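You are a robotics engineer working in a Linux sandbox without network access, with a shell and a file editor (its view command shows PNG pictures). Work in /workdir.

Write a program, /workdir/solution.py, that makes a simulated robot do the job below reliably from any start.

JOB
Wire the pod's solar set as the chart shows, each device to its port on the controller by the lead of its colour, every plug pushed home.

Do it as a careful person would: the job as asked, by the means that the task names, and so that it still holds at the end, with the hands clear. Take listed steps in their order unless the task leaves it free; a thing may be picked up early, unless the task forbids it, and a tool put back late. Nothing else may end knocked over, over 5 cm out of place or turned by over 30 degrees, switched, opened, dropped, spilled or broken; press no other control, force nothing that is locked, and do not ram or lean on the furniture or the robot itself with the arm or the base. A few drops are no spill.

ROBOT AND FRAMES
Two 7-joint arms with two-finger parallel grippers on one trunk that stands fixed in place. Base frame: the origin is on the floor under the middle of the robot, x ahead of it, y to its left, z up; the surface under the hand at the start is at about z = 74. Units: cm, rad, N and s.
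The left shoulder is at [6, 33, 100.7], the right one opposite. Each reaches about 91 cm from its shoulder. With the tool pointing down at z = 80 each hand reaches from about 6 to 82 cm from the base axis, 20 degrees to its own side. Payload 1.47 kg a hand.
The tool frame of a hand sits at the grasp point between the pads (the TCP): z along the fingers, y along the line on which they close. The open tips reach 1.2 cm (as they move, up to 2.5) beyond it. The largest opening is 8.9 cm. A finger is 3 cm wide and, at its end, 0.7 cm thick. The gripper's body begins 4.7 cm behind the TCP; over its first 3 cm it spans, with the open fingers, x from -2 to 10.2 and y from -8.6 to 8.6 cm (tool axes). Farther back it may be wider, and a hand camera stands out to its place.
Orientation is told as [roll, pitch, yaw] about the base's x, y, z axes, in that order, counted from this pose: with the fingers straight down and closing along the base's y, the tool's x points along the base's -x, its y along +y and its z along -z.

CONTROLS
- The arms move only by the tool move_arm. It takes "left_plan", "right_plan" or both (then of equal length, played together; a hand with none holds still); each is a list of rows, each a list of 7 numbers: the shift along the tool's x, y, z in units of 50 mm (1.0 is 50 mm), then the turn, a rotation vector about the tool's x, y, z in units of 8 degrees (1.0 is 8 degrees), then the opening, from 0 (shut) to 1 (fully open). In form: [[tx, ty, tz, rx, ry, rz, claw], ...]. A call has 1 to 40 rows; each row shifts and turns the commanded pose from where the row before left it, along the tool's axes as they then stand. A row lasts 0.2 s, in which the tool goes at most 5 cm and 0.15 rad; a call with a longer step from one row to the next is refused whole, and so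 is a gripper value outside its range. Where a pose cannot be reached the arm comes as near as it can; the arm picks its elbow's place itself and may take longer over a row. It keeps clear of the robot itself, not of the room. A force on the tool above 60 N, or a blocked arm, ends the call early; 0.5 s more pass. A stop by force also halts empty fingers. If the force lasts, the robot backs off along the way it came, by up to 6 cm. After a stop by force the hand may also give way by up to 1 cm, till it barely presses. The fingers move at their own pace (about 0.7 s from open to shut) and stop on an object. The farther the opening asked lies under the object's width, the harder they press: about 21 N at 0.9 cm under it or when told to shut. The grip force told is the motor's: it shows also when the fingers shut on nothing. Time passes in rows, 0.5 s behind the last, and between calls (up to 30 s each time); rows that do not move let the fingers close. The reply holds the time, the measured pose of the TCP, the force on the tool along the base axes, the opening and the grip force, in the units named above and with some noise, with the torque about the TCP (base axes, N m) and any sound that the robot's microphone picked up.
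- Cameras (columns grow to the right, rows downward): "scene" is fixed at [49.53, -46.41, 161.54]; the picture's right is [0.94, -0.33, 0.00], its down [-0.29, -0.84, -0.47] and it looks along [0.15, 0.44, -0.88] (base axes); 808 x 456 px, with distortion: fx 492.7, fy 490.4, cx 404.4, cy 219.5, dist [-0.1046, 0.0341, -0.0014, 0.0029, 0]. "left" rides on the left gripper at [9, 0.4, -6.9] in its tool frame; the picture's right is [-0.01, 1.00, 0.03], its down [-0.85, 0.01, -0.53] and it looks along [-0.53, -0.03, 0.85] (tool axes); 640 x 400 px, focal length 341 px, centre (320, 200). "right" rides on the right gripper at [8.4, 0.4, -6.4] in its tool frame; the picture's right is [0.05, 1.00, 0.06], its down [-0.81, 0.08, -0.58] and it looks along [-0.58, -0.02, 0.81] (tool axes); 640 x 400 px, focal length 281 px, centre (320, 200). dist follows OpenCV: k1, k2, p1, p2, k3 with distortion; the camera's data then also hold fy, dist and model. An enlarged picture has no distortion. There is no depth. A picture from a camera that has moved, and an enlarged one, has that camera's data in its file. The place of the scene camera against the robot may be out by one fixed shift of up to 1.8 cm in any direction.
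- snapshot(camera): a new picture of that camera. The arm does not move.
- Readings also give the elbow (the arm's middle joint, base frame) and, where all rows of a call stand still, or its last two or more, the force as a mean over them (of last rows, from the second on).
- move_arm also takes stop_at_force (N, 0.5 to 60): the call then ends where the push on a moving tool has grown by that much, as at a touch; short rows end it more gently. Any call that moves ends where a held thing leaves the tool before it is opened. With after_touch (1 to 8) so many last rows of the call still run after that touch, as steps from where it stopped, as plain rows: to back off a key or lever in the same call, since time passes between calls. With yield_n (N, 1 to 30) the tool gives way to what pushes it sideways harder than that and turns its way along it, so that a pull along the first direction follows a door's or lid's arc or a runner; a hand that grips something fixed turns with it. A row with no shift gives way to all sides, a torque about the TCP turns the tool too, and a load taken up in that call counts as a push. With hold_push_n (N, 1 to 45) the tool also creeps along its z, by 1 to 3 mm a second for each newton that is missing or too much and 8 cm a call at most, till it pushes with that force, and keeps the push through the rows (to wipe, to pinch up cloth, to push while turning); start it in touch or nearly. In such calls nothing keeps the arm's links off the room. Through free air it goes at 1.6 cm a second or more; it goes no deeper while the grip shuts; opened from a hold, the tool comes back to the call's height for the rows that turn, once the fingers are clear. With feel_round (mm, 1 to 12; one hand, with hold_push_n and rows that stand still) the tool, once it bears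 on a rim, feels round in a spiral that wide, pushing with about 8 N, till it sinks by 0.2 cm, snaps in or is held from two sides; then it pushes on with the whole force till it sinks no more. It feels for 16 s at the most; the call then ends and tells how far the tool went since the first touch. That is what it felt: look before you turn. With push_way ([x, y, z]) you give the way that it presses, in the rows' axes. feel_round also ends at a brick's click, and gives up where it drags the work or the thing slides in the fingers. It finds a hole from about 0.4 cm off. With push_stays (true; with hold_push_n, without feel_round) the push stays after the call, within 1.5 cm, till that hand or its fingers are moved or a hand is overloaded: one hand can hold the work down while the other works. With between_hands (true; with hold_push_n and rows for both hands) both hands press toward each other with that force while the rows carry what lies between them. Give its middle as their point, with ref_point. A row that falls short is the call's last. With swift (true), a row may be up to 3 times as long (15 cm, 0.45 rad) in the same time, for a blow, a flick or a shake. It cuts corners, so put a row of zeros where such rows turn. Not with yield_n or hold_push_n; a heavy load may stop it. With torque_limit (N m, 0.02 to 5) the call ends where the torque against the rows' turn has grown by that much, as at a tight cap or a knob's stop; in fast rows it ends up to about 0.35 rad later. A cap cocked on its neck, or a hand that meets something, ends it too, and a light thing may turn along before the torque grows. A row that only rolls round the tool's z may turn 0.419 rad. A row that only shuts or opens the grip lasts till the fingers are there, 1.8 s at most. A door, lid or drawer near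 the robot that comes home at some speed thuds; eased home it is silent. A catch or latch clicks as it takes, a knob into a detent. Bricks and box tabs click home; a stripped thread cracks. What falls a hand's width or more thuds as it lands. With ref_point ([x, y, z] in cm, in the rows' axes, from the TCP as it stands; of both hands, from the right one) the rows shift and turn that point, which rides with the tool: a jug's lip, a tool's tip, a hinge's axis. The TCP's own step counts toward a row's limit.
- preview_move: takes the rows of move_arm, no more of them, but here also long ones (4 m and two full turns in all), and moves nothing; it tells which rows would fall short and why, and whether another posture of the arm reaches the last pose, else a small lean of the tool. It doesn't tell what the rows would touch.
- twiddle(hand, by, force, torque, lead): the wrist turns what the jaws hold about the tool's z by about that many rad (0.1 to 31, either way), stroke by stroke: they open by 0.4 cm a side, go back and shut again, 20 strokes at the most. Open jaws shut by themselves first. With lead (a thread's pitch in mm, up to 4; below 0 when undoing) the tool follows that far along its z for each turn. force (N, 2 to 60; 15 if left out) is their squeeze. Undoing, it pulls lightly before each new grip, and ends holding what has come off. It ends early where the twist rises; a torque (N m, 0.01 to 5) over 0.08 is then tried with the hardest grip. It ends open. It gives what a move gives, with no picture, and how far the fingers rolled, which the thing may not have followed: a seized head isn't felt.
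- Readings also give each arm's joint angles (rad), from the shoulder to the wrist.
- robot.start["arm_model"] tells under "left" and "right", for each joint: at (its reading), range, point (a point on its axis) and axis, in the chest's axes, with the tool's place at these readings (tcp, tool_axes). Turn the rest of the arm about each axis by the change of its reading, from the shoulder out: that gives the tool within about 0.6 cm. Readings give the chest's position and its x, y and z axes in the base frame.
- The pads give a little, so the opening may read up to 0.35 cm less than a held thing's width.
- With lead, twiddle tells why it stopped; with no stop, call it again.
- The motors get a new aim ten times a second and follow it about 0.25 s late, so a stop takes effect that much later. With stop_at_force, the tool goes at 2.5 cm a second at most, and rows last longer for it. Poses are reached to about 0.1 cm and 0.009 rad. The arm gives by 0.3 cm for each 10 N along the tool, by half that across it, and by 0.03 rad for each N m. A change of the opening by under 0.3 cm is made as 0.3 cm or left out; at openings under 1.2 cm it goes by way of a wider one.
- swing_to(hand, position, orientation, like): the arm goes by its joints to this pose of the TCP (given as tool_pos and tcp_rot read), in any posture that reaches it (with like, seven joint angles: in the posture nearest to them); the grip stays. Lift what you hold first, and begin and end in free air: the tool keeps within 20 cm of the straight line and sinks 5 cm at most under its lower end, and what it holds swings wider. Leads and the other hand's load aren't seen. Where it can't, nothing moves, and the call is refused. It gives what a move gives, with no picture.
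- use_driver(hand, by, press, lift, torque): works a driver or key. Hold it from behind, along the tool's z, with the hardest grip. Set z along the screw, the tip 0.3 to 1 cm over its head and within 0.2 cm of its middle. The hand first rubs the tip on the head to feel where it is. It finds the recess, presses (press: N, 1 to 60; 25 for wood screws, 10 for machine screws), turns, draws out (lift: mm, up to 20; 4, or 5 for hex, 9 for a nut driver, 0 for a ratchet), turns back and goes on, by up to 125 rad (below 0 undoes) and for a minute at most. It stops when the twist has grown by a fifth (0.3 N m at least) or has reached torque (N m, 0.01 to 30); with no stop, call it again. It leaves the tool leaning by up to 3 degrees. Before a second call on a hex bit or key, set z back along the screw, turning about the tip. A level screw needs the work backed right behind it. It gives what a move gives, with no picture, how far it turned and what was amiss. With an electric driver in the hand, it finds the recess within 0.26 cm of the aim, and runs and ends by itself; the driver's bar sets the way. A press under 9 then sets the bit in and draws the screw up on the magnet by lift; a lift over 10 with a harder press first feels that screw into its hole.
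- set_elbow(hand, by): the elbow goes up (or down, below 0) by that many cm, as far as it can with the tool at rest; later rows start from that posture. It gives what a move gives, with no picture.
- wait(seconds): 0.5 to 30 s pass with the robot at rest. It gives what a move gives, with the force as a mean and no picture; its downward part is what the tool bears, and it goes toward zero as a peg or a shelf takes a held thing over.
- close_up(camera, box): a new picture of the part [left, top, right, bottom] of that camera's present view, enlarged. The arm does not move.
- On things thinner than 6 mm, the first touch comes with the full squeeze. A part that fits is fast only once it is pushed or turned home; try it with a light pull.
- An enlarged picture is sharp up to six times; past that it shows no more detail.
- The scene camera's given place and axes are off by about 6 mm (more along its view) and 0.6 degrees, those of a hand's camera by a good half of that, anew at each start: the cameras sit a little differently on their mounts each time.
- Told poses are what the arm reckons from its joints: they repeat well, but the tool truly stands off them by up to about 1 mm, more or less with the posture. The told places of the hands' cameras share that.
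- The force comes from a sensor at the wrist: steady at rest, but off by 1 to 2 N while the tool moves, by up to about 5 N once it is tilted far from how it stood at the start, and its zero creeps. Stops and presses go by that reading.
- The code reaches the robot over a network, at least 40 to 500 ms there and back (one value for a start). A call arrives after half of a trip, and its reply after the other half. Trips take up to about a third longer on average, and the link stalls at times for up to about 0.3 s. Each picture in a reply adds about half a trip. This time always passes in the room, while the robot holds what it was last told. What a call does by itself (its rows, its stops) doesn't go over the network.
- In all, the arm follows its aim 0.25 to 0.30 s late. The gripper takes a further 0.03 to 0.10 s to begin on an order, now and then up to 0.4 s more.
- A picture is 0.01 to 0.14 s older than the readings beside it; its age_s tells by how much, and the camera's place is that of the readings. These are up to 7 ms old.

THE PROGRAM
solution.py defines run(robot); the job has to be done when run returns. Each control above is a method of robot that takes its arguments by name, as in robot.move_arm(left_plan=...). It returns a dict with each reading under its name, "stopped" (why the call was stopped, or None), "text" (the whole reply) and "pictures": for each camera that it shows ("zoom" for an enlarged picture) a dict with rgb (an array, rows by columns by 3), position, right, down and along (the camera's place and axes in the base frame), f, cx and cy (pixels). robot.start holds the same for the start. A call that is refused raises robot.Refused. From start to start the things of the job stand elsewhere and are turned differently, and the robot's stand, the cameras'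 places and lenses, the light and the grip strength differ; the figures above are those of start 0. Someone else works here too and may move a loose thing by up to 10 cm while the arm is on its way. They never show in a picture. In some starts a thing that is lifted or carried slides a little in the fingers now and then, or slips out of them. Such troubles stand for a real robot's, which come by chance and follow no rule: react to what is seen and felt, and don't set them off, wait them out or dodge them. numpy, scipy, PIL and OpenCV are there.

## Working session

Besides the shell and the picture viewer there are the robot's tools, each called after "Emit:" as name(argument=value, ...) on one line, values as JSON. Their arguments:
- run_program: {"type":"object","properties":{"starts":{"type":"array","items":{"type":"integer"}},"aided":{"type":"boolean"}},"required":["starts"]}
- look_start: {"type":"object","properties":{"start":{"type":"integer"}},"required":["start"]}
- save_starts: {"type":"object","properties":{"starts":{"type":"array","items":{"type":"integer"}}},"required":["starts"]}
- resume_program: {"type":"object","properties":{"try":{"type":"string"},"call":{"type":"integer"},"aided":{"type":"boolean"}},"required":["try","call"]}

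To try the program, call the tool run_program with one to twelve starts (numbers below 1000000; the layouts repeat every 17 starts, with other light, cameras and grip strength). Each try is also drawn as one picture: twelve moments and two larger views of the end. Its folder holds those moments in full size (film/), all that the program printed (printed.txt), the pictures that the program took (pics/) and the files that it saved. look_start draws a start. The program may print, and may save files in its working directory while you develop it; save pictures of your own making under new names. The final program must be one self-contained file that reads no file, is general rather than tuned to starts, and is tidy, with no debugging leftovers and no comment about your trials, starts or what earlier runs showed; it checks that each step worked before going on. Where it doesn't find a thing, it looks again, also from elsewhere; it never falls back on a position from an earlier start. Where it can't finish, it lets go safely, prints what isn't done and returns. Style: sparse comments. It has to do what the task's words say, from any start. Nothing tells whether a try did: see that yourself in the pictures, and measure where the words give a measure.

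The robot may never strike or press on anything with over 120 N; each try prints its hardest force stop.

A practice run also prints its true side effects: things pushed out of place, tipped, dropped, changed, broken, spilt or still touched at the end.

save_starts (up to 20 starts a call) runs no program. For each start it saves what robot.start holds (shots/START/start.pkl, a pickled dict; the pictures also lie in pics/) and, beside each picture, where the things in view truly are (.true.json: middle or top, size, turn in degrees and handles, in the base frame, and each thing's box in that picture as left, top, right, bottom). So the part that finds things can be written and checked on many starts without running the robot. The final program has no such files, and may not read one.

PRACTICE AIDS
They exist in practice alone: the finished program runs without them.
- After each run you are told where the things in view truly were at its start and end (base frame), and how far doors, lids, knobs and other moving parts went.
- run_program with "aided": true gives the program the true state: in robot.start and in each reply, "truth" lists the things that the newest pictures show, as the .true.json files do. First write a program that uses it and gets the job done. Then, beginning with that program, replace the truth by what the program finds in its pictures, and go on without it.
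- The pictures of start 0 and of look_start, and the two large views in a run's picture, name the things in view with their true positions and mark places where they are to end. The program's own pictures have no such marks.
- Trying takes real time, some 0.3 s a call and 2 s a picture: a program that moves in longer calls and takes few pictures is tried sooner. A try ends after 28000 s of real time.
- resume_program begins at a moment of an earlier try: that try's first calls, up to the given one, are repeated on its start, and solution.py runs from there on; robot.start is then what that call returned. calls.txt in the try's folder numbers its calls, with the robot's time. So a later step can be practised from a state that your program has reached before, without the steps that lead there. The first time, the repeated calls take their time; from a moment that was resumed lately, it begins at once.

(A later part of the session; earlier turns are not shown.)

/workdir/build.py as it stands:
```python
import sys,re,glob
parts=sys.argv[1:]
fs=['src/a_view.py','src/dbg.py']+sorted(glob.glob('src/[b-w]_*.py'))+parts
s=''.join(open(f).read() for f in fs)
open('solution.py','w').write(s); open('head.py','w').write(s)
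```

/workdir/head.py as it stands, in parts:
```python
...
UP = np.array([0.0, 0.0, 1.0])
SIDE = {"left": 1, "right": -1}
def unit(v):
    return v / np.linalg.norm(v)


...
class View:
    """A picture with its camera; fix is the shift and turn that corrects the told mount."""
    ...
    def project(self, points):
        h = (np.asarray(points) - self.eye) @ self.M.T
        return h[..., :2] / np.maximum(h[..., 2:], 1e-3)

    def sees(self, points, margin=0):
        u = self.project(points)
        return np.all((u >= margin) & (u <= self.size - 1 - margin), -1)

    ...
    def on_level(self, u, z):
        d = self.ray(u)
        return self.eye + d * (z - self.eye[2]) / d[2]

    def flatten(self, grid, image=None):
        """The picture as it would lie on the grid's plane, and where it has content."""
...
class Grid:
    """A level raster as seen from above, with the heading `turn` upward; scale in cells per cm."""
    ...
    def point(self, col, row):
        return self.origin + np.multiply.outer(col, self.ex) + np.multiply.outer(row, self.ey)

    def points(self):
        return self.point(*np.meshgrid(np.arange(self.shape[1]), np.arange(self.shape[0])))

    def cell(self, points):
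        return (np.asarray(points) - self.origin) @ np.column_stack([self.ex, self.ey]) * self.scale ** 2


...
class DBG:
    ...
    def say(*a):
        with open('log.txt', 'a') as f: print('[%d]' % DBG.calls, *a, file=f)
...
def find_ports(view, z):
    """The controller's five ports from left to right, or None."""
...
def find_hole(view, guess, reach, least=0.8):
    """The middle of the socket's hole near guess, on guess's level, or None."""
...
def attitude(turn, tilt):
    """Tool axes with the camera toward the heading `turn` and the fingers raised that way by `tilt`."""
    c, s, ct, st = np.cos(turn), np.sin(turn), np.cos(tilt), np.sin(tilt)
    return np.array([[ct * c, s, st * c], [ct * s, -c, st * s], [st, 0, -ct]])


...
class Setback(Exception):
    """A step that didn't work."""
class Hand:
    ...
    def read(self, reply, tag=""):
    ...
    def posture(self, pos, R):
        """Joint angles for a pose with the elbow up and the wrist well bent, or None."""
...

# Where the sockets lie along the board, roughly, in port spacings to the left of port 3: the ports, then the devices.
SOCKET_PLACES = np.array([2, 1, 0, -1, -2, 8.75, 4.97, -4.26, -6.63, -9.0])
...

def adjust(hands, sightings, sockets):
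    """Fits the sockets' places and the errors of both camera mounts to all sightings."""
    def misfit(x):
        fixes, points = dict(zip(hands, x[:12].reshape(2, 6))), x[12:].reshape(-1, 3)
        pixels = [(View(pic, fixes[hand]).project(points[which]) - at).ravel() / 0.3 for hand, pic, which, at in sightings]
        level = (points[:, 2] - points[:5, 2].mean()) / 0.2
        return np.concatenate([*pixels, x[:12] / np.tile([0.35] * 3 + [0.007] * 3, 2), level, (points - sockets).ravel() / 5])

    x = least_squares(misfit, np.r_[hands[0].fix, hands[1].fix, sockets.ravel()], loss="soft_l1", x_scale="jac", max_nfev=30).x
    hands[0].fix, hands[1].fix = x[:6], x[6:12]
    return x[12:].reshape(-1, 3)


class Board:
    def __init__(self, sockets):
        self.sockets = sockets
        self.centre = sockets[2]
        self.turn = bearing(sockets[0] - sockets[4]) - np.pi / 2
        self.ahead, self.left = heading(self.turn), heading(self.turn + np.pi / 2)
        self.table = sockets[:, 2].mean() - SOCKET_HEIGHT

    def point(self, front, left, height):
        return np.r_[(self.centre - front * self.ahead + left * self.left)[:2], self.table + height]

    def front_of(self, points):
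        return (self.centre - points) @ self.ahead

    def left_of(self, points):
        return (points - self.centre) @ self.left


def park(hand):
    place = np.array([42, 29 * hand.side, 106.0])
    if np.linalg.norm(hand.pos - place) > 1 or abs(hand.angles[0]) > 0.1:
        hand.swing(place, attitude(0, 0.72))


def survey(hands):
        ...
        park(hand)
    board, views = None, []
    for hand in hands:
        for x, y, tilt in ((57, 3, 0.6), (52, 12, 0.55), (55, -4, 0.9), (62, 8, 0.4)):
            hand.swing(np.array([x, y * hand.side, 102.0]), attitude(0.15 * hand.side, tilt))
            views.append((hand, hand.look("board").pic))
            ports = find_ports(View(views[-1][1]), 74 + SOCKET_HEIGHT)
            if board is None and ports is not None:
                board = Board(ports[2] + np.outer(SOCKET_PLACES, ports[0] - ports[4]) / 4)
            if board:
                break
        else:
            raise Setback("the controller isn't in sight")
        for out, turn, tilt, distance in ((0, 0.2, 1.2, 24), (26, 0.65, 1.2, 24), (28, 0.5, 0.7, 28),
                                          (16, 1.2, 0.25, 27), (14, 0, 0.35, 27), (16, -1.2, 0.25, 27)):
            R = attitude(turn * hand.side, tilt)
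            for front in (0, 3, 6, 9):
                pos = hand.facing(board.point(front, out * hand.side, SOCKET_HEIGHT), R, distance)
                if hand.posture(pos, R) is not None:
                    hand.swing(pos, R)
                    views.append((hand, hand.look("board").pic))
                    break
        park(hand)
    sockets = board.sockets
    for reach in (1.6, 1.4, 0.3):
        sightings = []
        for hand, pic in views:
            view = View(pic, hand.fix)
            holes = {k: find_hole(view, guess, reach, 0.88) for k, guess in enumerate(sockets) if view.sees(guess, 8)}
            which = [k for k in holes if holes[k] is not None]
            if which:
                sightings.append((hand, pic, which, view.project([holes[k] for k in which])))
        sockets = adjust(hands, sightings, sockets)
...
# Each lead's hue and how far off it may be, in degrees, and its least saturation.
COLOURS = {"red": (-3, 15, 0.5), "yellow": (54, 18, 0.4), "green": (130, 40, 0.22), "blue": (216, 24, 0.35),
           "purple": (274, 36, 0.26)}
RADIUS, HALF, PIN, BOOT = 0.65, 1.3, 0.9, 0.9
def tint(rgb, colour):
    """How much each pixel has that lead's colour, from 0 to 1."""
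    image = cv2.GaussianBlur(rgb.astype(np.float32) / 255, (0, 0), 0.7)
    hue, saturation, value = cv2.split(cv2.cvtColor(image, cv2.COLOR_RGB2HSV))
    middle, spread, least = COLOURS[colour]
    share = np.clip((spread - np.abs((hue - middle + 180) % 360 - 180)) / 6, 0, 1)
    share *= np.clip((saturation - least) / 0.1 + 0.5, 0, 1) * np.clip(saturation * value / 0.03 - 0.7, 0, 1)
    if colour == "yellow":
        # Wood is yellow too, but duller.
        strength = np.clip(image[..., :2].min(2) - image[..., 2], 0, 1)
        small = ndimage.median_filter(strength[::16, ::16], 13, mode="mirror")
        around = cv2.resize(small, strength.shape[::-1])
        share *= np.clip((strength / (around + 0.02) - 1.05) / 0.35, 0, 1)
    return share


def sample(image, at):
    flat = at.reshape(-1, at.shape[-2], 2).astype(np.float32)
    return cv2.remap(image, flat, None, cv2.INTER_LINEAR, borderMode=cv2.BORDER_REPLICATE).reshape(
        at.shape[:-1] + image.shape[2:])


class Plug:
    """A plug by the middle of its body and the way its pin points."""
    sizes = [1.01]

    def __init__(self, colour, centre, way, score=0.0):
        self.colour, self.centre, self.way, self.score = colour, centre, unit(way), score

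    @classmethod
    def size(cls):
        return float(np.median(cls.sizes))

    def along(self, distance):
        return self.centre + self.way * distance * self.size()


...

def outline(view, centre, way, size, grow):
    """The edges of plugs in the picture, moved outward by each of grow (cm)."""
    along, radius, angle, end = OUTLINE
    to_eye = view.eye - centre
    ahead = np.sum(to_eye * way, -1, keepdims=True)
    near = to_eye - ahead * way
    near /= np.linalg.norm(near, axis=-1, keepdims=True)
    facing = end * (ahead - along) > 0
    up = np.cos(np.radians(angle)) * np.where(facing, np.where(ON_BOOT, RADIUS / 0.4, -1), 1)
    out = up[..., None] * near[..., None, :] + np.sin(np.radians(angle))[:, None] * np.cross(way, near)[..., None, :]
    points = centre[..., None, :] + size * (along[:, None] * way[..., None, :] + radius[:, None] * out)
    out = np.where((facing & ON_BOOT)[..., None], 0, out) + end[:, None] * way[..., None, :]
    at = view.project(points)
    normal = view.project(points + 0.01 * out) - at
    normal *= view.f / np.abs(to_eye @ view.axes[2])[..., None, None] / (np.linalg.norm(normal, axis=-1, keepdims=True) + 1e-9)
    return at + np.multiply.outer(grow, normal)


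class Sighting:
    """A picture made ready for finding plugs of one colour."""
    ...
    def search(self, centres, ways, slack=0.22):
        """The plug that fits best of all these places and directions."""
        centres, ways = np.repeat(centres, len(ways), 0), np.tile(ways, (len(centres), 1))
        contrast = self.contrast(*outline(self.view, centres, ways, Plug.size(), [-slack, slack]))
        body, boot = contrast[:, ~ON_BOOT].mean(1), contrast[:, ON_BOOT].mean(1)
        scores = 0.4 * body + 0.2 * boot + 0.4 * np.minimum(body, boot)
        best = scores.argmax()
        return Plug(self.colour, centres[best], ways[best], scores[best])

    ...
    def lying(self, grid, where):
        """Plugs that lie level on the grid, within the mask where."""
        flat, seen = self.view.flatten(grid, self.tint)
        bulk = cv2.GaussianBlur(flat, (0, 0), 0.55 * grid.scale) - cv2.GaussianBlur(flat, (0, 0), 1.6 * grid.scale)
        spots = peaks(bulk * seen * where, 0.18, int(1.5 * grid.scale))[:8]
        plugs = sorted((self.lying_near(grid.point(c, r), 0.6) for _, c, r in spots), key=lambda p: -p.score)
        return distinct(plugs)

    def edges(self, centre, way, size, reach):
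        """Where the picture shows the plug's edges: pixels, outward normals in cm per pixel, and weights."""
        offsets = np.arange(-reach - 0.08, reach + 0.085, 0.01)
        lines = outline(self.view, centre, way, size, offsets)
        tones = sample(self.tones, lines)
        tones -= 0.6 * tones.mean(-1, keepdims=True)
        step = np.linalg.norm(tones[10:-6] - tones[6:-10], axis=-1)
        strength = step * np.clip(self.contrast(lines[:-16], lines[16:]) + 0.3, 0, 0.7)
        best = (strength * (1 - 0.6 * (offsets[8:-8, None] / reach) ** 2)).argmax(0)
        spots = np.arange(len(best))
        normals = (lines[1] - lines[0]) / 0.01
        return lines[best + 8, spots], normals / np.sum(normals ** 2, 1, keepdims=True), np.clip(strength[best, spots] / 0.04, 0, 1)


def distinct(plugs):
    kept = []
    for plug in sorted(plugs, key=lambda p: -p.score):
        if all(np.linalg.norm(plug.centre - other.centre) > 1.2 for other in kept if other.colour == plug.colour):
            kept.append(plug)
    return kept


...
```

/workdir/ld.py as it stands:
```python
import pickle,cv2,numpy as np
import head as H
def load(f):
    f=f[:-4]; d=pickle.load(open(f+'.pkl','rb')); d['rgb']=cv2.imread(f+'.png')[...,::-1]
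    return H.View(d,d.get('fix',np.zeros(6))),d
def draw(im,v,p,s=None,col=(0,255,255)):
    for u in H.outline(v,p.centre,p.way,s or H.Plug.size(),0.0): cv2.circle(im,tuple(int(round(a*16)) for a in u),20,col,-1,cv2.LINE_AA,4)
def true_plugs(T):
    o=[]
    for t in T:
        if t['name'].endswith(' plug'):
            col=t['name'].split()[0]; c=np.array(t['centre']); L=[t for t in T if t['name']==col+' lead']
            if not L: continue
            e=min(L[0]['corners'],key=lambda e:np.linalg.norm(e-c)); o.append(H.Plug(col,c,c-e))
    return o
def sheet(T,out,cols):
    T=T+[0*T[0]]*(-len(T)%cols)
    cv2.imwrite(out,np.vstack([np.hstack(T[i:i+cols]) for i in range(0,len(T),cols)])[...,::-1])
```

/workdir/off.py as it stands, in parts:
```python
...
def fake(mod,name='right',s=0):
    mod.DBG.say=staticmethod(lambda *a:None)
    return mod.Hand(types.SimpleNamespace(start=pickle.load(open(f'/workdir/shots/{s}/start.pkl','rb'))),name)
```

View /workdir/v/a.png

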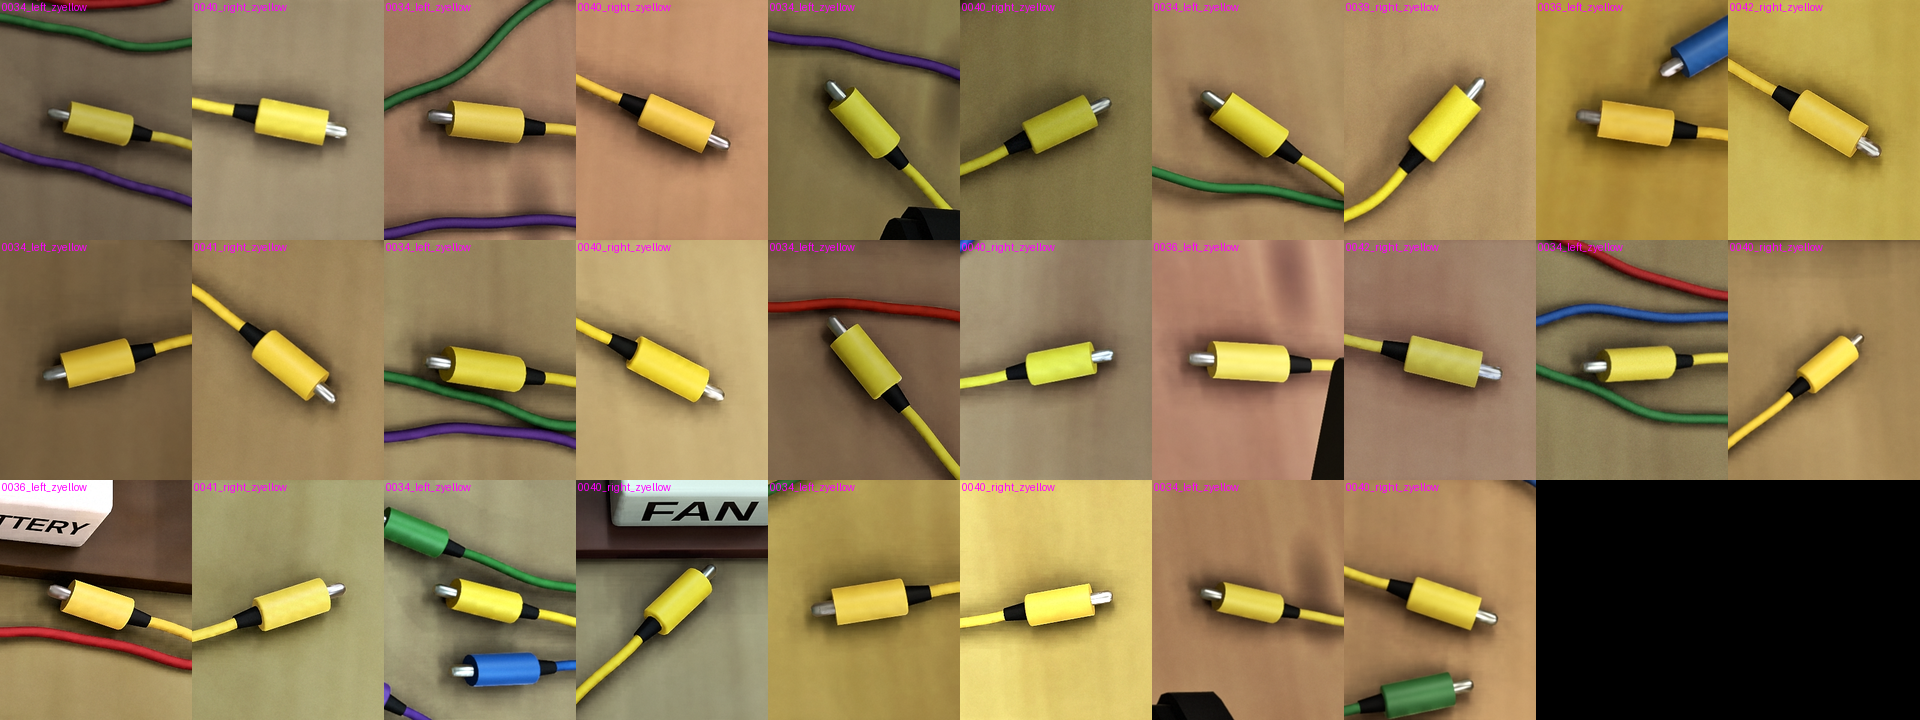

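```bash
cd /workdir; python3 - <<'E'
s=open('src/d_survey.py').read()
a=s.index('# Where the sockets lie'); b=s.index('def adjust')
s=s[:a]+'''# Sockets 0 to 4 are the ports; the devices' follow, at about these distances to the left of port 3.
DEVICE_PLACES = (36, 20.5, -17.5, -27.2, -37)
# The set's parts come a little larger or smaller together; these measures hold at size 1.
PORT_SPACING, SOCKET_HEIGHT = 4.08, 3.8


'''+s[b:]
s=s.replace("level = (points[:, 2] - points[:5, 2].mean()) / 0.2","level = (points[:, 2] - points[:5, 2].mean()) / 0.04")
s=s.replace("        self.table = sockets[:, 2].mean() - SOCKET_HEIGHT\n","        self.size = np.linalg.norm(sockets[0] - sockets[4]) / 4 / PORT_SPACING\n        self.table = sockets[:, 2].mean() - SOCKET_HEIGHT * self.size\n")
s=s.replace("board = Board(ports[2] + np.outer(SOCKET_PLACES, ports[0] - ports[4]) / 4)","board = Board(ports)")
a=s.index('    sockets = board.sockets\n')
s=s[:a]+'''    return locate_sockets(hands, views, board.sockets)
'''
s=s.replace('def park(hand):','''def locate_sockets(hands, views, sockets):
    for reach in (1.8, 3.0, 0.5):
        sightings = []
        for hand, pic in views:
            view = View(pic, hand.fix)
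            holes = {k: find_hole(view, guess, min(reach, 1.8) if k < 5 else reach, 0.88)
                     for k, guess in enumerate(sockets) if view.sees(guess, 8)}
            which = [k for k in holes if holes[k] is not None]
            if which:
                sightings.append((hand, pic, which, view.project([holes[k] for k in which])))
        sockets = adjust(hands, sightings, sockets)
        if len(sockets) == 5:
            sockets = np.r_[sockets, sockets[2] + np.outer(DEVICE_PLACES, Board(sockets).left)]
    counts = np.bincount(np.concatenate([s[2] for s in sightings]), minlength=len(sockets))
    DBG.say("sockets", counts, sockets.T, hands[0].fix, hands[1].fix); DBG.sight = sightings  #DBG
    if counts.min() == 0:
        raise Setback("a socket isn't in sight")
    return Board(sockets)


def park(hand):''')
open('src/d_survey.py','w').write(s)
E
python3 build.py
cat > t_ba.py <<'E'
from ld import *; import glob,off,head,sys
from head import *
for R in sorted(glob.glob(sys.argv[1] if len(sys.argv)>1 else 'runs/01[12]_*/')):
    hs={n:off.fake(head,n) for n in SIDE}; views=[]; ports=None; TT=[]
    for f in sorted(glob.glob(R+'*_board.png')):
        v,d=load(f); views.append((hs[d['cam']],d)); TT+=d['truth'] or []
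        if ports is None: ports=find_ports(View(d),77.8)
    b=locate_sockets(list(hs.values()),views,ports)
    z=np.median([t['centre'][2] for t in TT if 'plug' in t['name']])
    res=[np.linalg.norm(View(p,h.fix).project(b.sockets[w])-at,axis=1) for h,p,w,at in DBG.sight]; r=np.concatenate(res)
    print(R[5:16],b.left_of(b.sockets)[5:]-DEVICE_PLACES,'size %.3f'%b.size,'tab err %.2f'%(b.table+.65*b.size-z),b.sockets[[5,9],2]-b.centre[2],len(r),'res %.2f %.2f'%(np.median(r),r.max()),hs['left'].fix[:3],hs['right'].fix[:3])
    if len(sys.argv)>1:
        for (h,p,w,at) in DBG.sight: print(h.name,w,(View(p,h.fix).project(b.sockets[w])-at).T.ravel().round(1),p.get('age_s'))
E
python3 t_ba.py; python3 t_ba.py runs/012_start41/
```

```text
011_start34 [-0.01 -0.01 -0.01  0.   -0.02] size 1.001 tab err -0.01 [-0.01 -0.01] 82 res 0.22 1.24 [-0.13 -0.1  -0.49] [-0.03  0.28  0.14]
011_start35 [-0.01 -0.01  0.01  0.02 -0.01] size 1.015 tab err 0.01 [-0.02  0.05] 80 res 0.17 0.99 [ 0.3  -0.12  0.43] [ 0.09  0.13 -0.2 ]
011_start36 [ 0.07  0.04 -0.02 -0.03 -0.03] size 1.012 tab err -0.10 [-0.02  0.04] 86 res 0.27 1.32 [ 0.16 -0.27 -0.24] [ 0.07 -0.06 -0.36]
011_start37 [ 0.06  0.04 -0.02 -0.02 -0.01] size 1.033 tab err -0.01 [0.01 0.01] 78 res 0.27 1.14 [-0.21 -0.27 -0.04] [ 0.05 -0.03 -0.37]
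011_start38 [-0.03 -0.    0.01  0.02  0.01] size 1.049 tab err -0.05 [ 0. -0.] 89 res 0.21 0.73 [0.42 0.3  0.33] [0.03 0.28 0.05]
011_start39 [-0.04 -0.02  0.01 -0.04 -0.04] size 1.023 tab err -0.04 [-0.   -0.01] 81 res 0.21 1.16 [-0.21  0.15  0.33] [ 0.17 -0.14 -0.33]
012_start40 [ 0.06  0.04 -0.   -0.04  0.  ] size 1.078 tab err -0.01 [-0.02 -0.  ] 88 res 0.41 1.62 [0.61 0.05 0.35] [ 0.29 -0.04  0.44]
012_start41 [0.05 0.04 0.06 0.14 0.21] size 1.021 tab err 0.14 [-0.07  0.03] 82 res 0.60 3.37 [-0.    0.12 -0.35] [ 0.14  0.81 -0.62]
012_start42 [ 0.05  0.02  0.    0.01 -0.01] size 1.047 tab err -0.01 [-0.05 -0.01] 83 res 0.23 1.24 [-0.31 -0.01  0.73] [ 0.07 -0.04  0.44]
012_start43 [-0.03 -0.   -0.   -0.03 -0.01] size 1.021 tab err -0.02 [0.01 0.02] 83 res 0.21 0.83 [-0.03 -0.13  0.85] [-0.06  0.26  0.26]
012_start44 [0.01 0.01 0.   0.01 0.02] size 1.055 tab err 0.00 [-0.03  0.01] 89 res 0.18 0.80 [0.16 0.03 0.42] [0.12 0.31 0.19]
012_start46 [ 0.04  0.02 -0.01  0.01  0.  ] size 0.997 tab err 0.07 [-0.03  0.01] 90 res 0.30 1.47 [ 0.03 -0.14 -0.73] [ 0.17  0.   -0.31]
012_start47 [-0.04 -0.03  0.01  0.01  0.02] size 1.003 tab err -0.13 [ 0.01 -0.  ] 84 res 0.39 1.54 [-0.01  0.38 -0.16] [-0.07 -0.1   0.59]
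012_start48 [ 0.07  0.02  0.   -0.   -0.02] size 1.062 tab err -0.01 [-0.02  0.01] 82 res 0.36 2.23 [-0.09 -0.06  0.58] [-0.35  0.3   0.04]
012_start49 [ 0.01  0.03 -0.01  0.    0.02] size 1.006 tab err 0.05 [0.02 0.02] 81 res 0.22 1.09 [0.13 0.05 0.04] [ 0.15 -0.09  0.48]
012_start50 [-0.01 -0.01 -0.02 -0.03 -0.03] size 1.026 tab err 0.01 [-0.01  0.01] 84 res 0.17 0.71 [ 0.12 -0.3  -0.12] [ 0.02  0.17 -0.74]
012_start96 [-0.03 -0.03 -0.    0.    0.01] size 1.005 tab err -0.00 [ 0.02 -0.01] 86 res 0.19 0.95 [ 0.09  0.4  -0.44] [ 0.3   0.03 -0.18]
012_start41 [0.05 0.04 0.06 0.14 0.21] size 1.021 tab err 0.14 [-0.07  0.03] 82 res 0.60 3.37 [-0.    0.12 -0.35] [ 0.14  0.81 -0.62]
left [0, 1, 2, 3, 4, 5, 6, 7, 8] [ 0.5  0.4  0.7  0.3  0.1  0.   0.2 -0.  -0.4  0.1  0.1  0.1  0.1  0.4  0.  -0.2  0.4 -0.1] 0.02
left [0, 1, 2, 3, 4, 6, 7] [-0.5 -0.5 -0.2 -0.4 -0.6 -0.7 -0.2 -0.1  0.   0.  -0.1 -0.   0.1 -0.2] 0.032
left [0, 5, 6] [-0.5  0.1  0.1 -1.9 -0.4 -1.3] 0.048
left [0, 1, 2, 5, 6] [ 0.4  0.1 -0.  -0.   0.4 -0.4 -0.6 -0.7 -0.4 -0.7] 0.051
left [0, 1, 2, 3, 6] [-0.5 -0.5 -0.5 -0.8 -0.3  0.7  0.5  0.3 -0.   0.2] 0.031
left [0, 1, 2, 3, 4, 5, 6] [ 0.5  0.5  0.6  0.3  0.2 -0.2 -0.   0.5  0.5  0.5  0.7  1.1  0.3  0. ] 0.026
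left [0, 5, 6] [ 1.6  1.4  0.8 -0.1 -0.8  0.2] 0.043
right [0, 1, 2, 3, 4, 6, 7, 8] [-0.5 -0.4 -0.2 -0.3 -0.3 -0.7  0.1  0.3 -0.2 -0.2 -0.3 -0.3 -0.1 -0.3 -0.2 -0.7] 0.046
right [0, 1, 2, 3, 4, 6, 7] [-0.1 -0.3 -0.1 -0.5 -0.4  0.9 -0.   0.2  0.3  0.2  0.1  0.2  0.4 -0.1] 0.022
right [4, 7, 8, 9] [ 0.1  0.4  0.3  0.1 -0.2  0.6  0.5  1.8] 0.045
right [2, 3, 4, 7, 8, 9] [-0.5 -0.7 -0.7 -0.5 -1.4 -1.9  2.1  2.3  2.6  2.4  2.3  2.8] 0.053
right [1, 2, 3, 4, 7] [-0.1 -0.1  0.   0.4  0.3  0.1 -0.5 -0.5 -0.4 -0.7] 0.042
right [0, 1, 2, 3, 4, 7, 8, 9] [ 1.2  0.8  0.8  0.2 -0.   0.1  0.2  0.3 -1.4 -1.2 -1.3 -1.  -0.6 -0.6 -0.8 -0.8] 0.048
right [3, 4, 7, 8, 9] [ 1.6  0.8  0.1 -0.1 -0.   0.3  0.1 -0.1  0.2  0.9] 0.042
```

```bash
cd /workdir; python3 - <<'E'
s=open('src/e_plug.py').read()
a=s.index('    if colour == "yellow":'); b=s.index('def sample')
s=s[:a]+'''    if colour == "yellow":
        # Wood can be as yellow, save in the shade round the lead.
        strength = np.clip(image[..., :2].min(2) - 0.6 * image[..., 2], 0, 1)
        around = cv2.resize(ndimage.median_filter(strength[::16, ::16], 13, mode="mirror"), strength.shape[::-1])
        plain = cv2.resize(ndimage.median_filter(saturation[::16, ::16], 13, mode="mirror"), strength.shape[::-1])
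        least = np.interp(plain, [0.45, 0.65], [1.05, 0.8])
        share *= np.clip((strength / (around + 0.01) - least) / 0.4, 0, 1)
    return share


'''+s[b:]
s=s.replace('''    sizes = [1.01]
''','''    size = 1.0
''').replace('''    @classmethod
    def size(cls):
        return float(np.median(cls.sizes))

''','').replace('.size()','.size')
s=s.replace('def outline(view, centre, way, size, grow):','def outline(view, centre, way, grow):').replace('centre[..., None, :] + size * (','centre[..., None, :] + Plug.size * (')
s=s.replace('centres, ways, Plug.size, [-slack','centres, ways, [-slack').replace('def edges(self, centre, way, size, reach)','def edges(self, centre, way, reach)').replace('centre, way, size, offsets','centre, way, offsets')
a=s.index('def distinct'); 
s=s[:a].rstrip()+'''

    def refine(self, plug, expected):
        """Fits the plug's outline to the picture; expected(centre, way) tells how unlikely a pose is.

        The result's score is the share of the outline that was found."""
        def gaps(x):
            return np.sum((outline(self.view, x[:3], unit(x[3:]), 0.0) - at) * normals, 1)

        def misfit(x):
            off = gaps(x) / 0.025
            return np.r_[weights * off / np.sqrt(1 + np.abs(off) + off ** 2 / 9), expected(x[:3], unit(x[3:])),
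                         np.linalg.norm(x[3:]) - 1]

        x = np.r_[plug.centre, plug.way]
        for reach in (0.25, 0.16, 0.1):
            at, normals, weights = self.edges(x[:3], unit(x[3:]), reach)
            x = least_squares(misfit, x, max_nfev=10).x
        return Plug(self.colour, x[:3], x[3:], np.mean(weights * (np.abs(gaps(x)) < 0.05)))


def distinct(plugs):
    kept = []
    for plug in sorted(plugs, key=lambda p: -p.score):
        if all(np.linalg.norm(plug.centre - other.centre) > 1.2 for other in kept):
            kept.append(plug)
    return kept


def flat_on(table):
    return lambda centre, way: [(centre[2] - table - RADIUS * Plug.size) / 0.12, way[2] / 0.05]
'''
open('src/e_plug.py','w').write(s)
s=open('ld.py').read().replace('p.way,s or H.Plug.size(),0.0','p.way,0.0'); open('ld.py','w').write(s)
E
python3 build.py
cat > t_over.py <<'E'
from ld import *; import glob,time,sys
from head import *
S=[];Z=[];bad=[];FP=[]
for R in sorted(glob.glob('runs/01[12]_*/sockets.pkl')):
    b=Board(pickle.load(open(R,'rb'))); R=R[:-11]; Plug.size=b.size; TP=[]
    for f in sorted(glob.glob(R+'*_park.png')):
        v,d=load(f); tps=true_plugs(d['truth']); TP+=tps; g=Grid(b.point(18,0,.66),52,15.5,4,b.turn); o=[]
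        for c in COLOURS:
            F=Sighting(v,c).lying(g,True); tp=[p for p in tps if p.colour==c]
            false=[f.score for f in F if all(np.linalg.norm(f.centre-p.centre)>1.6 for p in tp)]
            for p in tp:
                if p.centre[1]*SIDE[d['cam']]<0: continue
                m=[f for f in F if np.linalg.norm(f.centre-p.centre)<1.6]
                if not m: o.append(c+' MISS %s'%p.centre); continue
                S.append(m[0].score); n=sum(x>m[0].score for x in false)
                if n or m[0].score<.5: o.append('%s %.2f behind %d'%(c,m[0].score,n))
        if o: print(f[5:],o)
    for f in sorted(glob.glob(R+'*_z*.png')):
        v,d=load(f); col=f.split('_z')[1][:-4]; mid=v.on_level(v.size/2,b.table+.66)
        for c in COLOURS:
            s=Sighting(v,c)
            F=[(p,s.refine(p,flat_on(b.table))) for p in s.lying(Grid(mid,6,6,4),True)[:3]]
            tp=[p for p in TP if p.colour==c]
            for p,q in F:
                if all(np.linalg.norm(q.centre-t.centre)>1 for t in tp): FP.append((p.score,q.score,f,c))
            if c==col:
                t=min(tp,key=lambda t:np.linalg.norm(t.centre-mid)); m=[(p,q) for p,q in F if np.linalg.norm(q.centre-t.centre)<1]
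                if m: p,q=m[0]; Z.append((p.score,q.score,np.linalg.norm(q.centre-t.centre),q.way@t.way))
                if not m or p.score<.62 or q.score<.8 or q.way@t.way<.97 or Z[-1][2]>.45:
                    print(f[5:],m and np.array(Z[-1])); im=v.rgb.copy()
                    if m: draw(im,v,q)
                    bad.append(np.vstack([im[80:320,200:440],np.uint8(s.tint[80:320,200:440,None]*[255,255,255])]))
print('park',np.percentile(S,[0,5,25,50])); print('zoom',np.percentile(Z,[0,5,50,95],axis=0).T)
for x in sorted(FP,key=lambda x:-x[0]-x[1])[:8]: print('FP %.2f %.2f %s %s'%x)
if bad: sheet(bad[:16],'v/a.png',8)
E
python3 t_over.py
```

```text
011_start34/p0033_left_park.png ['red 0.43 behind 0']
011_start34/p0039_right_park.png ['red 0.44 behind 0']
011_start37/p0033_left_park.png ['red 0.49 behind 0']
011_start37/p0038_right_park.png ['red 0.45 behind 0']
011_start37/p0035_left_zred.png [0.97 0.76 0.1  1.  ]
011_start37/p0040_right_zred.png [0.88 0.72 0.35 1.  ]
012_start41/p0042_right_zpurple.png [0.54 0.5  0.33 1.  ]
012_start43/p0041_right_zred.png [0.93 0.78 0.1  0.99]
012_start44/p0043_right_zred.png [1.   0.79 0.38 1.  ]
012_start96/p0033_left_park.png ['blue 0.46 behind 0']
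012_start96/p0034_left_zyellow.png [ 0.69  0.82  0.13 -1.  ]
park [0.43 0.56 0.73 0.81]
zoom [[ 0.54  0.82  1.    1.  ]
 [ 0.5   0.83  0.93  1.  ]
 [ 0.04  0.06  0.13  0.33]
 [-1.    0.99  1.    1.  ]]
FP 0.51 0.56 runs/012_start41/p0041_right_zred.png blue
FP 0.39 0.59 runs/012_start47/p0042_right_zred.png blue
FP 0.47 0.51 runs/011_start37/p0035_left_zred.png red
FP 0.45 0.50 runs/012_start46/p0034_left_zyellow.png green
FP 0.42 0.53 runs/011_start39/p0038_left_zblue.png green
FP 0.41 0.53 runs/012_start41/p0034_left_zyellow.png green
FP 0.49 0.45 runs/011_start34/p0037_left_zblue.png red
FP 0.35 0.58 runs/011_start36/p0041_right_zred.png yellow
```

View /workdir/v/a.png

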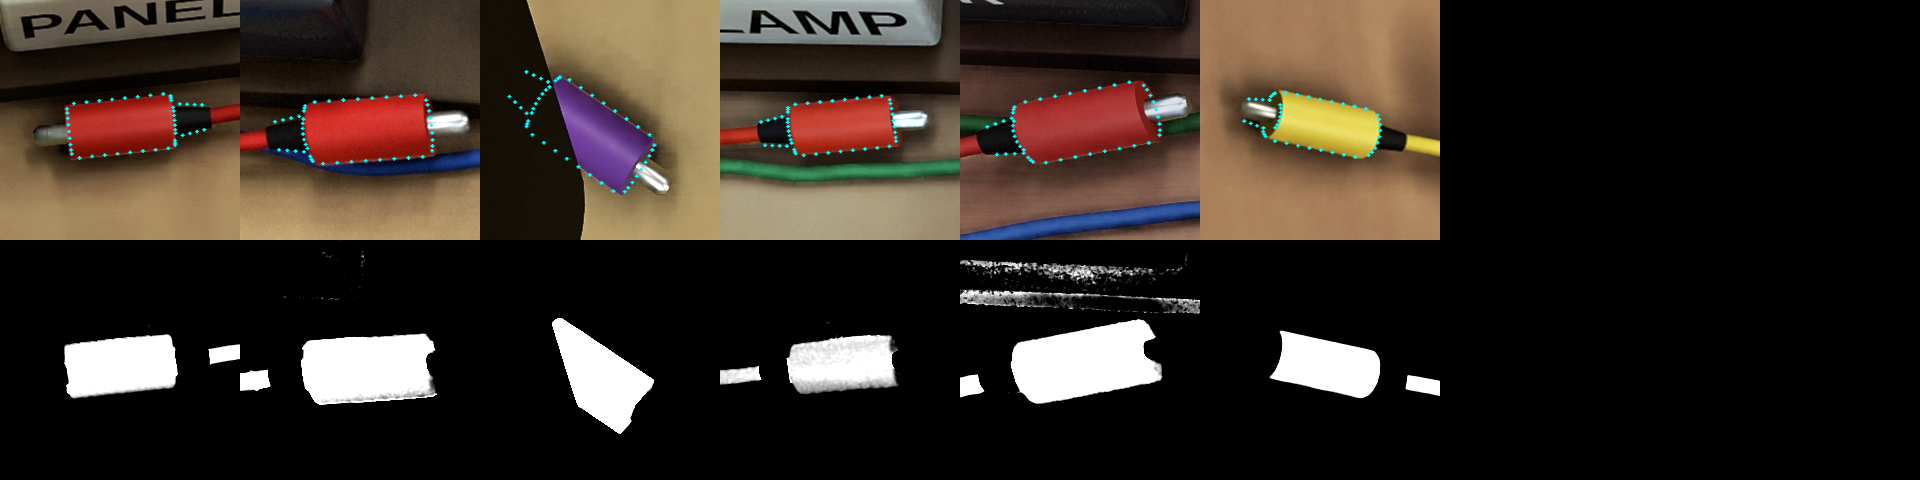

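```bash
cd /workdir; python3 - <<'E'
s=open('src/e_plug.py').read()
s=s.replace('"red": (-3, 15, 0.5), "yellow": (54, 18, 0.4)','"red": (-2, 19, 0.54), "yellow": (53, 22, 0.4)')
s=s.replace('''        scores = 0.4 * body + 0.2 * boot + 0.4 * np.minimum(body, boot)
''','''        beyond = sample(self.tint, self.view.project(centres[:, None] + ways[:, None] * np.c_[[-2.9, -2.6, 2.6, 2.9]]))
        scores = 0.35 * body + 0.15 * boot + 0.4 * np.minimum(body, boot) + beyond @ [0.05, 0.05, -0.05, -0.05]
''')
open('src/e_plug.py','w').write(s)
E
python3 build.py; python3 t_over.py
cat > t_ik.py <<'E'
from ld import *; import glob,head,off
from head import *
hs=[off.fake(head,n) for n in SIDE]; LEAN=np.radians(15); tip=np.array([-.42,0,2.47])+2.2*np.array([-np.cos(LEAN),0,np.sin(LEAN)])
for R in sorted(glob.glob('runs/01[12]_*/sockets.pkl')):
    b=Board(pickle.load(open(R,'rb'))); o=[]
    P=np.array([p.centre for f in glob.glob(R[:-11]+'*_park.png') for p in true_plugs(load(f)[1]['truth'])])
    for h in hs:
        for k in (5,6,0,1,2,3,4,7,8,9):
            for a in list(range(0,61,5))+[None]:
                if a is None: break
                M=attitude(b.turn+np.radians(a)*h.side,np.pi/2-LEAN); G=b.sockets[k]-M@tip
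                if all(q is not None and q[4]>-2.6 and q[6]<2.88 for q in (h.posture(p,M) for p in (G-UP,G-7*b.ahead+4*UP))): break
            o.append('%2s'%('-' if a is None else a))
        o.append('|')
    print(R[9:16],b.centre[:2].round(),'%4.1f'%np.degrees(b.turn),' '.join(o),np.unique(b.front_of(P).round(1))[:3])
E
python3 t_ik.py
```

```text
011_start34/p0033_left_park.png ['red 0.36 behind 1']
011_start34/p0039_right_park.png ['red 0.42 behind 0']
011_start35/p0039_right_park.png ['red 0.49 behind 0']
011_start37/p0033_left_park.png ['red 0.50 behind 0']
011_start37/p0038_right_park.png ['red 0.47 behind 0']
011_start37/p0035_left_zred.png [0.95 0.76 0.1  1.  ]
011_start37/p0040_right_zred.png [0.89 0.7  0.36 1.  ]
012_start41/p0039_right_park.png ['purple 0.48 behind 0']
012_start41/p0042_right_zpurple.png [0.48 0.5  0.33 1.  ]
012_start43/p0039_right_park.png ['red 0.41 behind 0']
012_start44/p0043_right_zred.png [0.95 0.79 0.38 1.  ]
012_start47/p0040_right_park.png ['blue 0.48 behind 0']
012_start96/p0033_left_park.png ['blue 0.41 behind 0']
012_start96/p0034_left_zyellow.png [ 0.62  0.82  0.13 -1.  ]
012_start96/p0041_right_zred.png [1.   0.74 0.06 1.  ]
park [0.36 0.49 0.72 0.8 ]
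zoom [[ 0.48  0.82  1.    1.  ]
 [ 0.5   0.83  0.93  1.  ]
 [ 0.01  0.06  0.13  0.33]
 [-1.    0.99  1.    1.  ]]
FP 0.52 0.53 runs/011_start37/p0035_left_zred.png red
FP 0.46 0.56 runs/012_start41/p0041_right_zred.png blue
FP 0.49 0.52 runs/012_start46/p0038_left_zgreen.png red
FP 0.47 0.52 runs/011_start39/p0035_left_zred.png red
FP 0.49 0.50 runs/012_start47/p0042_right_zred.png red
FP 0.49 0.49 runs/011_start37/p0042_right_zblue.png blue
FP 0.49 0.49 runs/012_start44/p0040_left_zgreen.png green
FP 0.45 0.53 runs/012_start47/p0045_right_zblue.png blue
start34 [69.  0.] -4.4 30 15  5  0  0  0  0  0  0  - |  -  0  0  0  0  0  0  0 10 20 | [4.  4.9 5. ]
start35 [67.  3.]  1.2 30 15  0  0  0  0  0  0  0  - |  -  0  0  0  0  0  0  5 15 25 | [4.5 7.4 9.7]
start36 [67. -4.] -6.0 25 10  0  0  0  0  0  0  -  - |  -  0  0  0  0  0  0  5 15 30 | [4.9 5.5 6.1]
start37 [67. -7.] -0.4 20  5  0  0  0  0  0  0  -  - |  -  0  0  0  0  0  5 15 25 35 | [3.9 4.  4.5]
start38 [72.  1.] -5.1 30 15  5  5  0  0  0  0  0  - |  -  -  0  0  0  0  0  0 10 20 | [ 4.5  9.6 10.9]
start39 [65.  7.] -1.0 35 20  5  0  0  0  0  0  0  - |  -  -  0  0  0  0  0  0 10 20 | [4.4 5.5 9.1]
start41 [64. -3.] -0.3 25 10  0  0  0  0  0  0  -  - |  -  0  0  0  0  0  0 10 20 30 | [3.9 4.3 6.2]
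start43 [65.  2.]  1.9 30 10  0  0  0  0  0  0  0  - |  -  0  0  0  0  0  0  5 20 30 | [4.3 4.7 5. ]
start44 [68.  2.]  0.2 30 10  0  0  0  0  0  0  0  - |  -  0  0  0  0  0  0  5 15 25 | [4.4 4.5 4.7]
start46 [68. -5.] -3.9 25 10  0  0  0  0  0  0  -  - |  -  0  0  0  0  0  0 10 20 30 | [4.7 7.2 8.3]
start47 [72. -9.] -2.7 20  5  0  0  0  0  0  -  -  - |  -  0  0  0  0  0  5 15 20 30 | [4.2 4.4 4.9]
start49 [ 68. -13.] -3.3 15  0  0  0  0  0  0  -  -  - |  0  0  0  0  0  5  5 15 25 35 | [ 5.4  6.2 12.8]
start50 [64.  2.]  1.1 30 10  0  0  0  0  0  0  0  - |  -  0  0  0  0  0  0  5 15 25 | [5.2 7.1 8.7]
start96 [71. -5.]  3.4 15  0  0  0  0  0  0  -  -  - |  -  0  0  0  0  5 10 15 25 30 | [ 7.2 10.5 11.6]
```

```bash
cd /workdir; cat > t_r.py <<'E'
from ld import *; import glob
from head import *
T=[]
for R in ('runs/011_start37/','runs/012_start41/'):
  b=Board(pickle.load(open(R+'sockets.pkl','rb'))); F=sorted(glob.glob(R+'*right_board.png'))
  for f,z in ((F[3],3.8*b.size),(F[3],0.0),(F[3],0.8)):
    v,d=load(f); s=v.pic; fix=load(glob.glob(R+'*right_park.png')[0])[1]['fix']; v=View(s,fix)
    g=Grid(b.point(1.5,-22,z),24,4.2,30,b.turn); im=v.flatten(g)[0]
    for k in range(0,6):
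        r=int(g.cell(b.point(k,0,z))[1]); im[r,::6]=(0,255,255); cv2.putText(im,str(k),(2,r),0,.5,(0,255,255))
    T.append(im)
sheet(T[:5],'v/a.png',1)
E
python3 t_r.py
```

```text
(no output)
```

View /workdir/v/a.png

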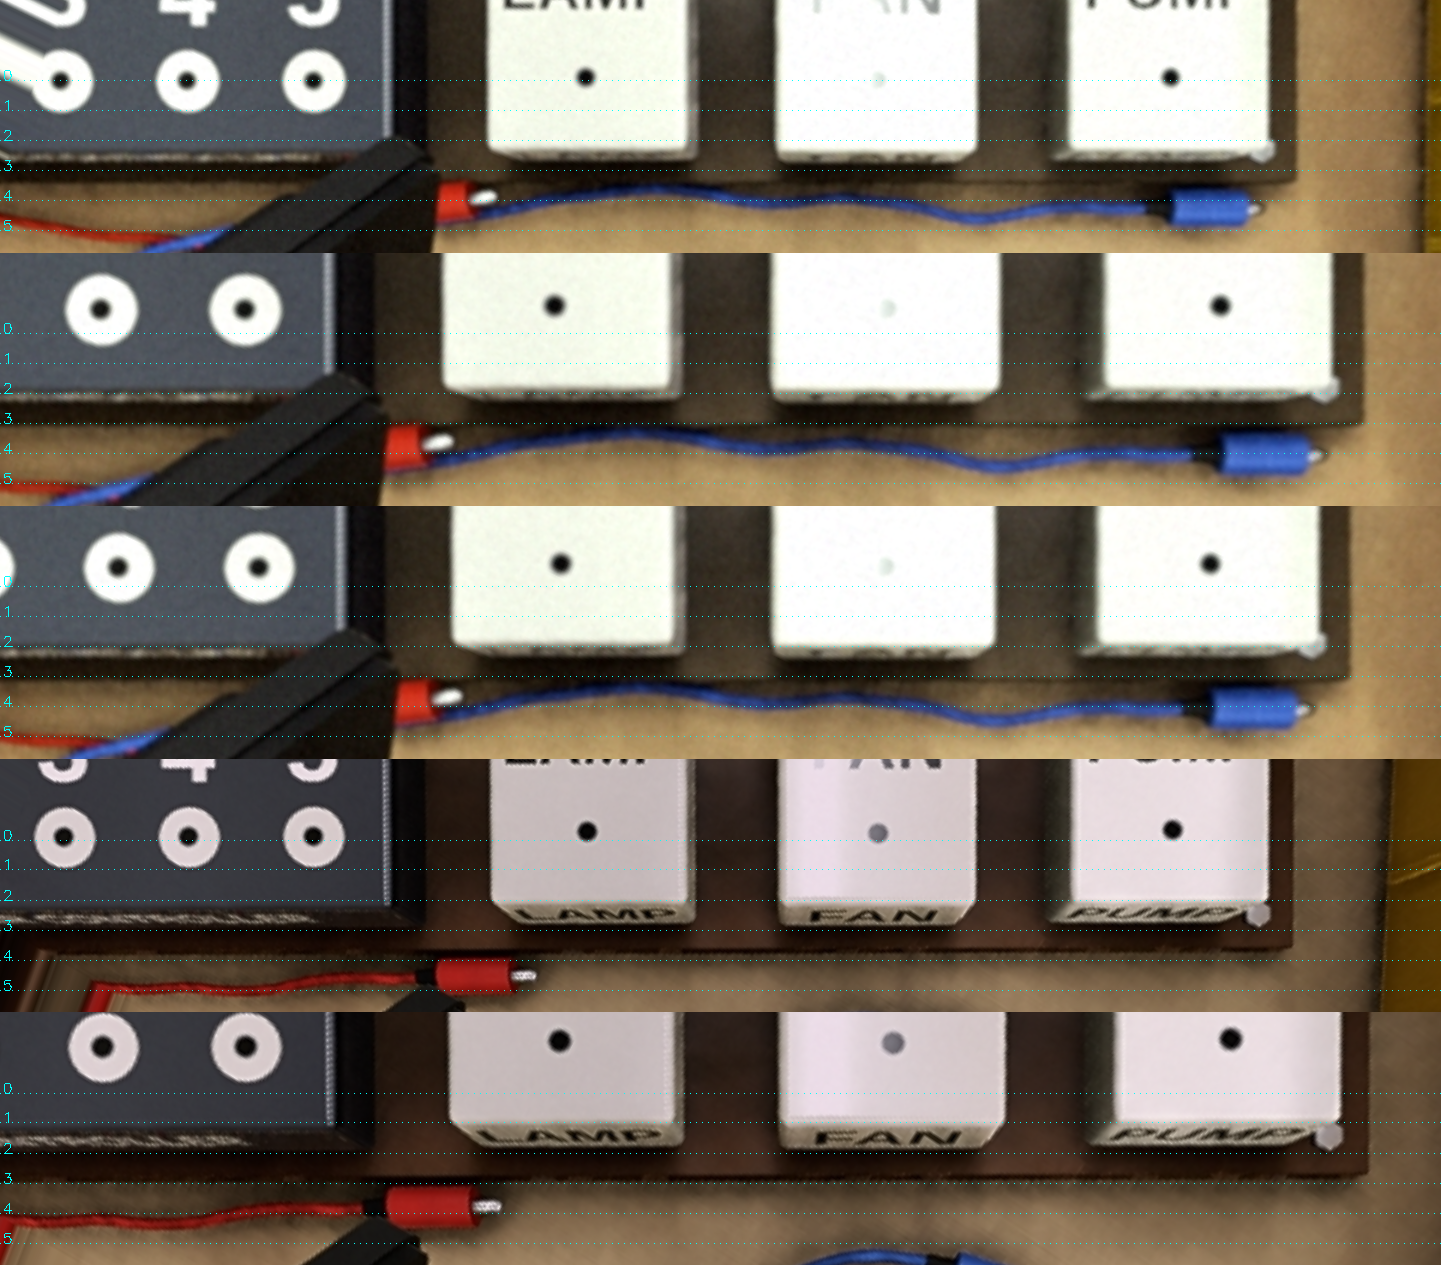

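```bash
cd /workdir; cat > t_r.py <<'E'
from ld import *; import glob
from head import *
T=[]
for f,x in (('runs/008_start11/p0086_left_hover.png',1.5),('runs/008_start11/p0074_left_pre.png',1.5),('runs/008_start11/p0074_left_pre.png',1.1)):
    v,d=load(f); pos,R=d['tool']
    Z,Y=np.meshgrid(np.arange(3,-3,-1/60),np.arange(-5,5,1/60),indexing='ij')
    u=v.project(pos+np.dstack([x+0*Z,Y,Z])@R.T).astype(np.float32); im=np.uint8(255*(cv2.remap(v.rgb,u,None,cv2.INTER_CUBIC)/255)**.5)
    im[::60,::4]=im[::4,::60]=(0,255,255); T.append(im)
sheet(T,'v/a.png',3)
E
python3 t_r.py
```

```text
(no output)
```

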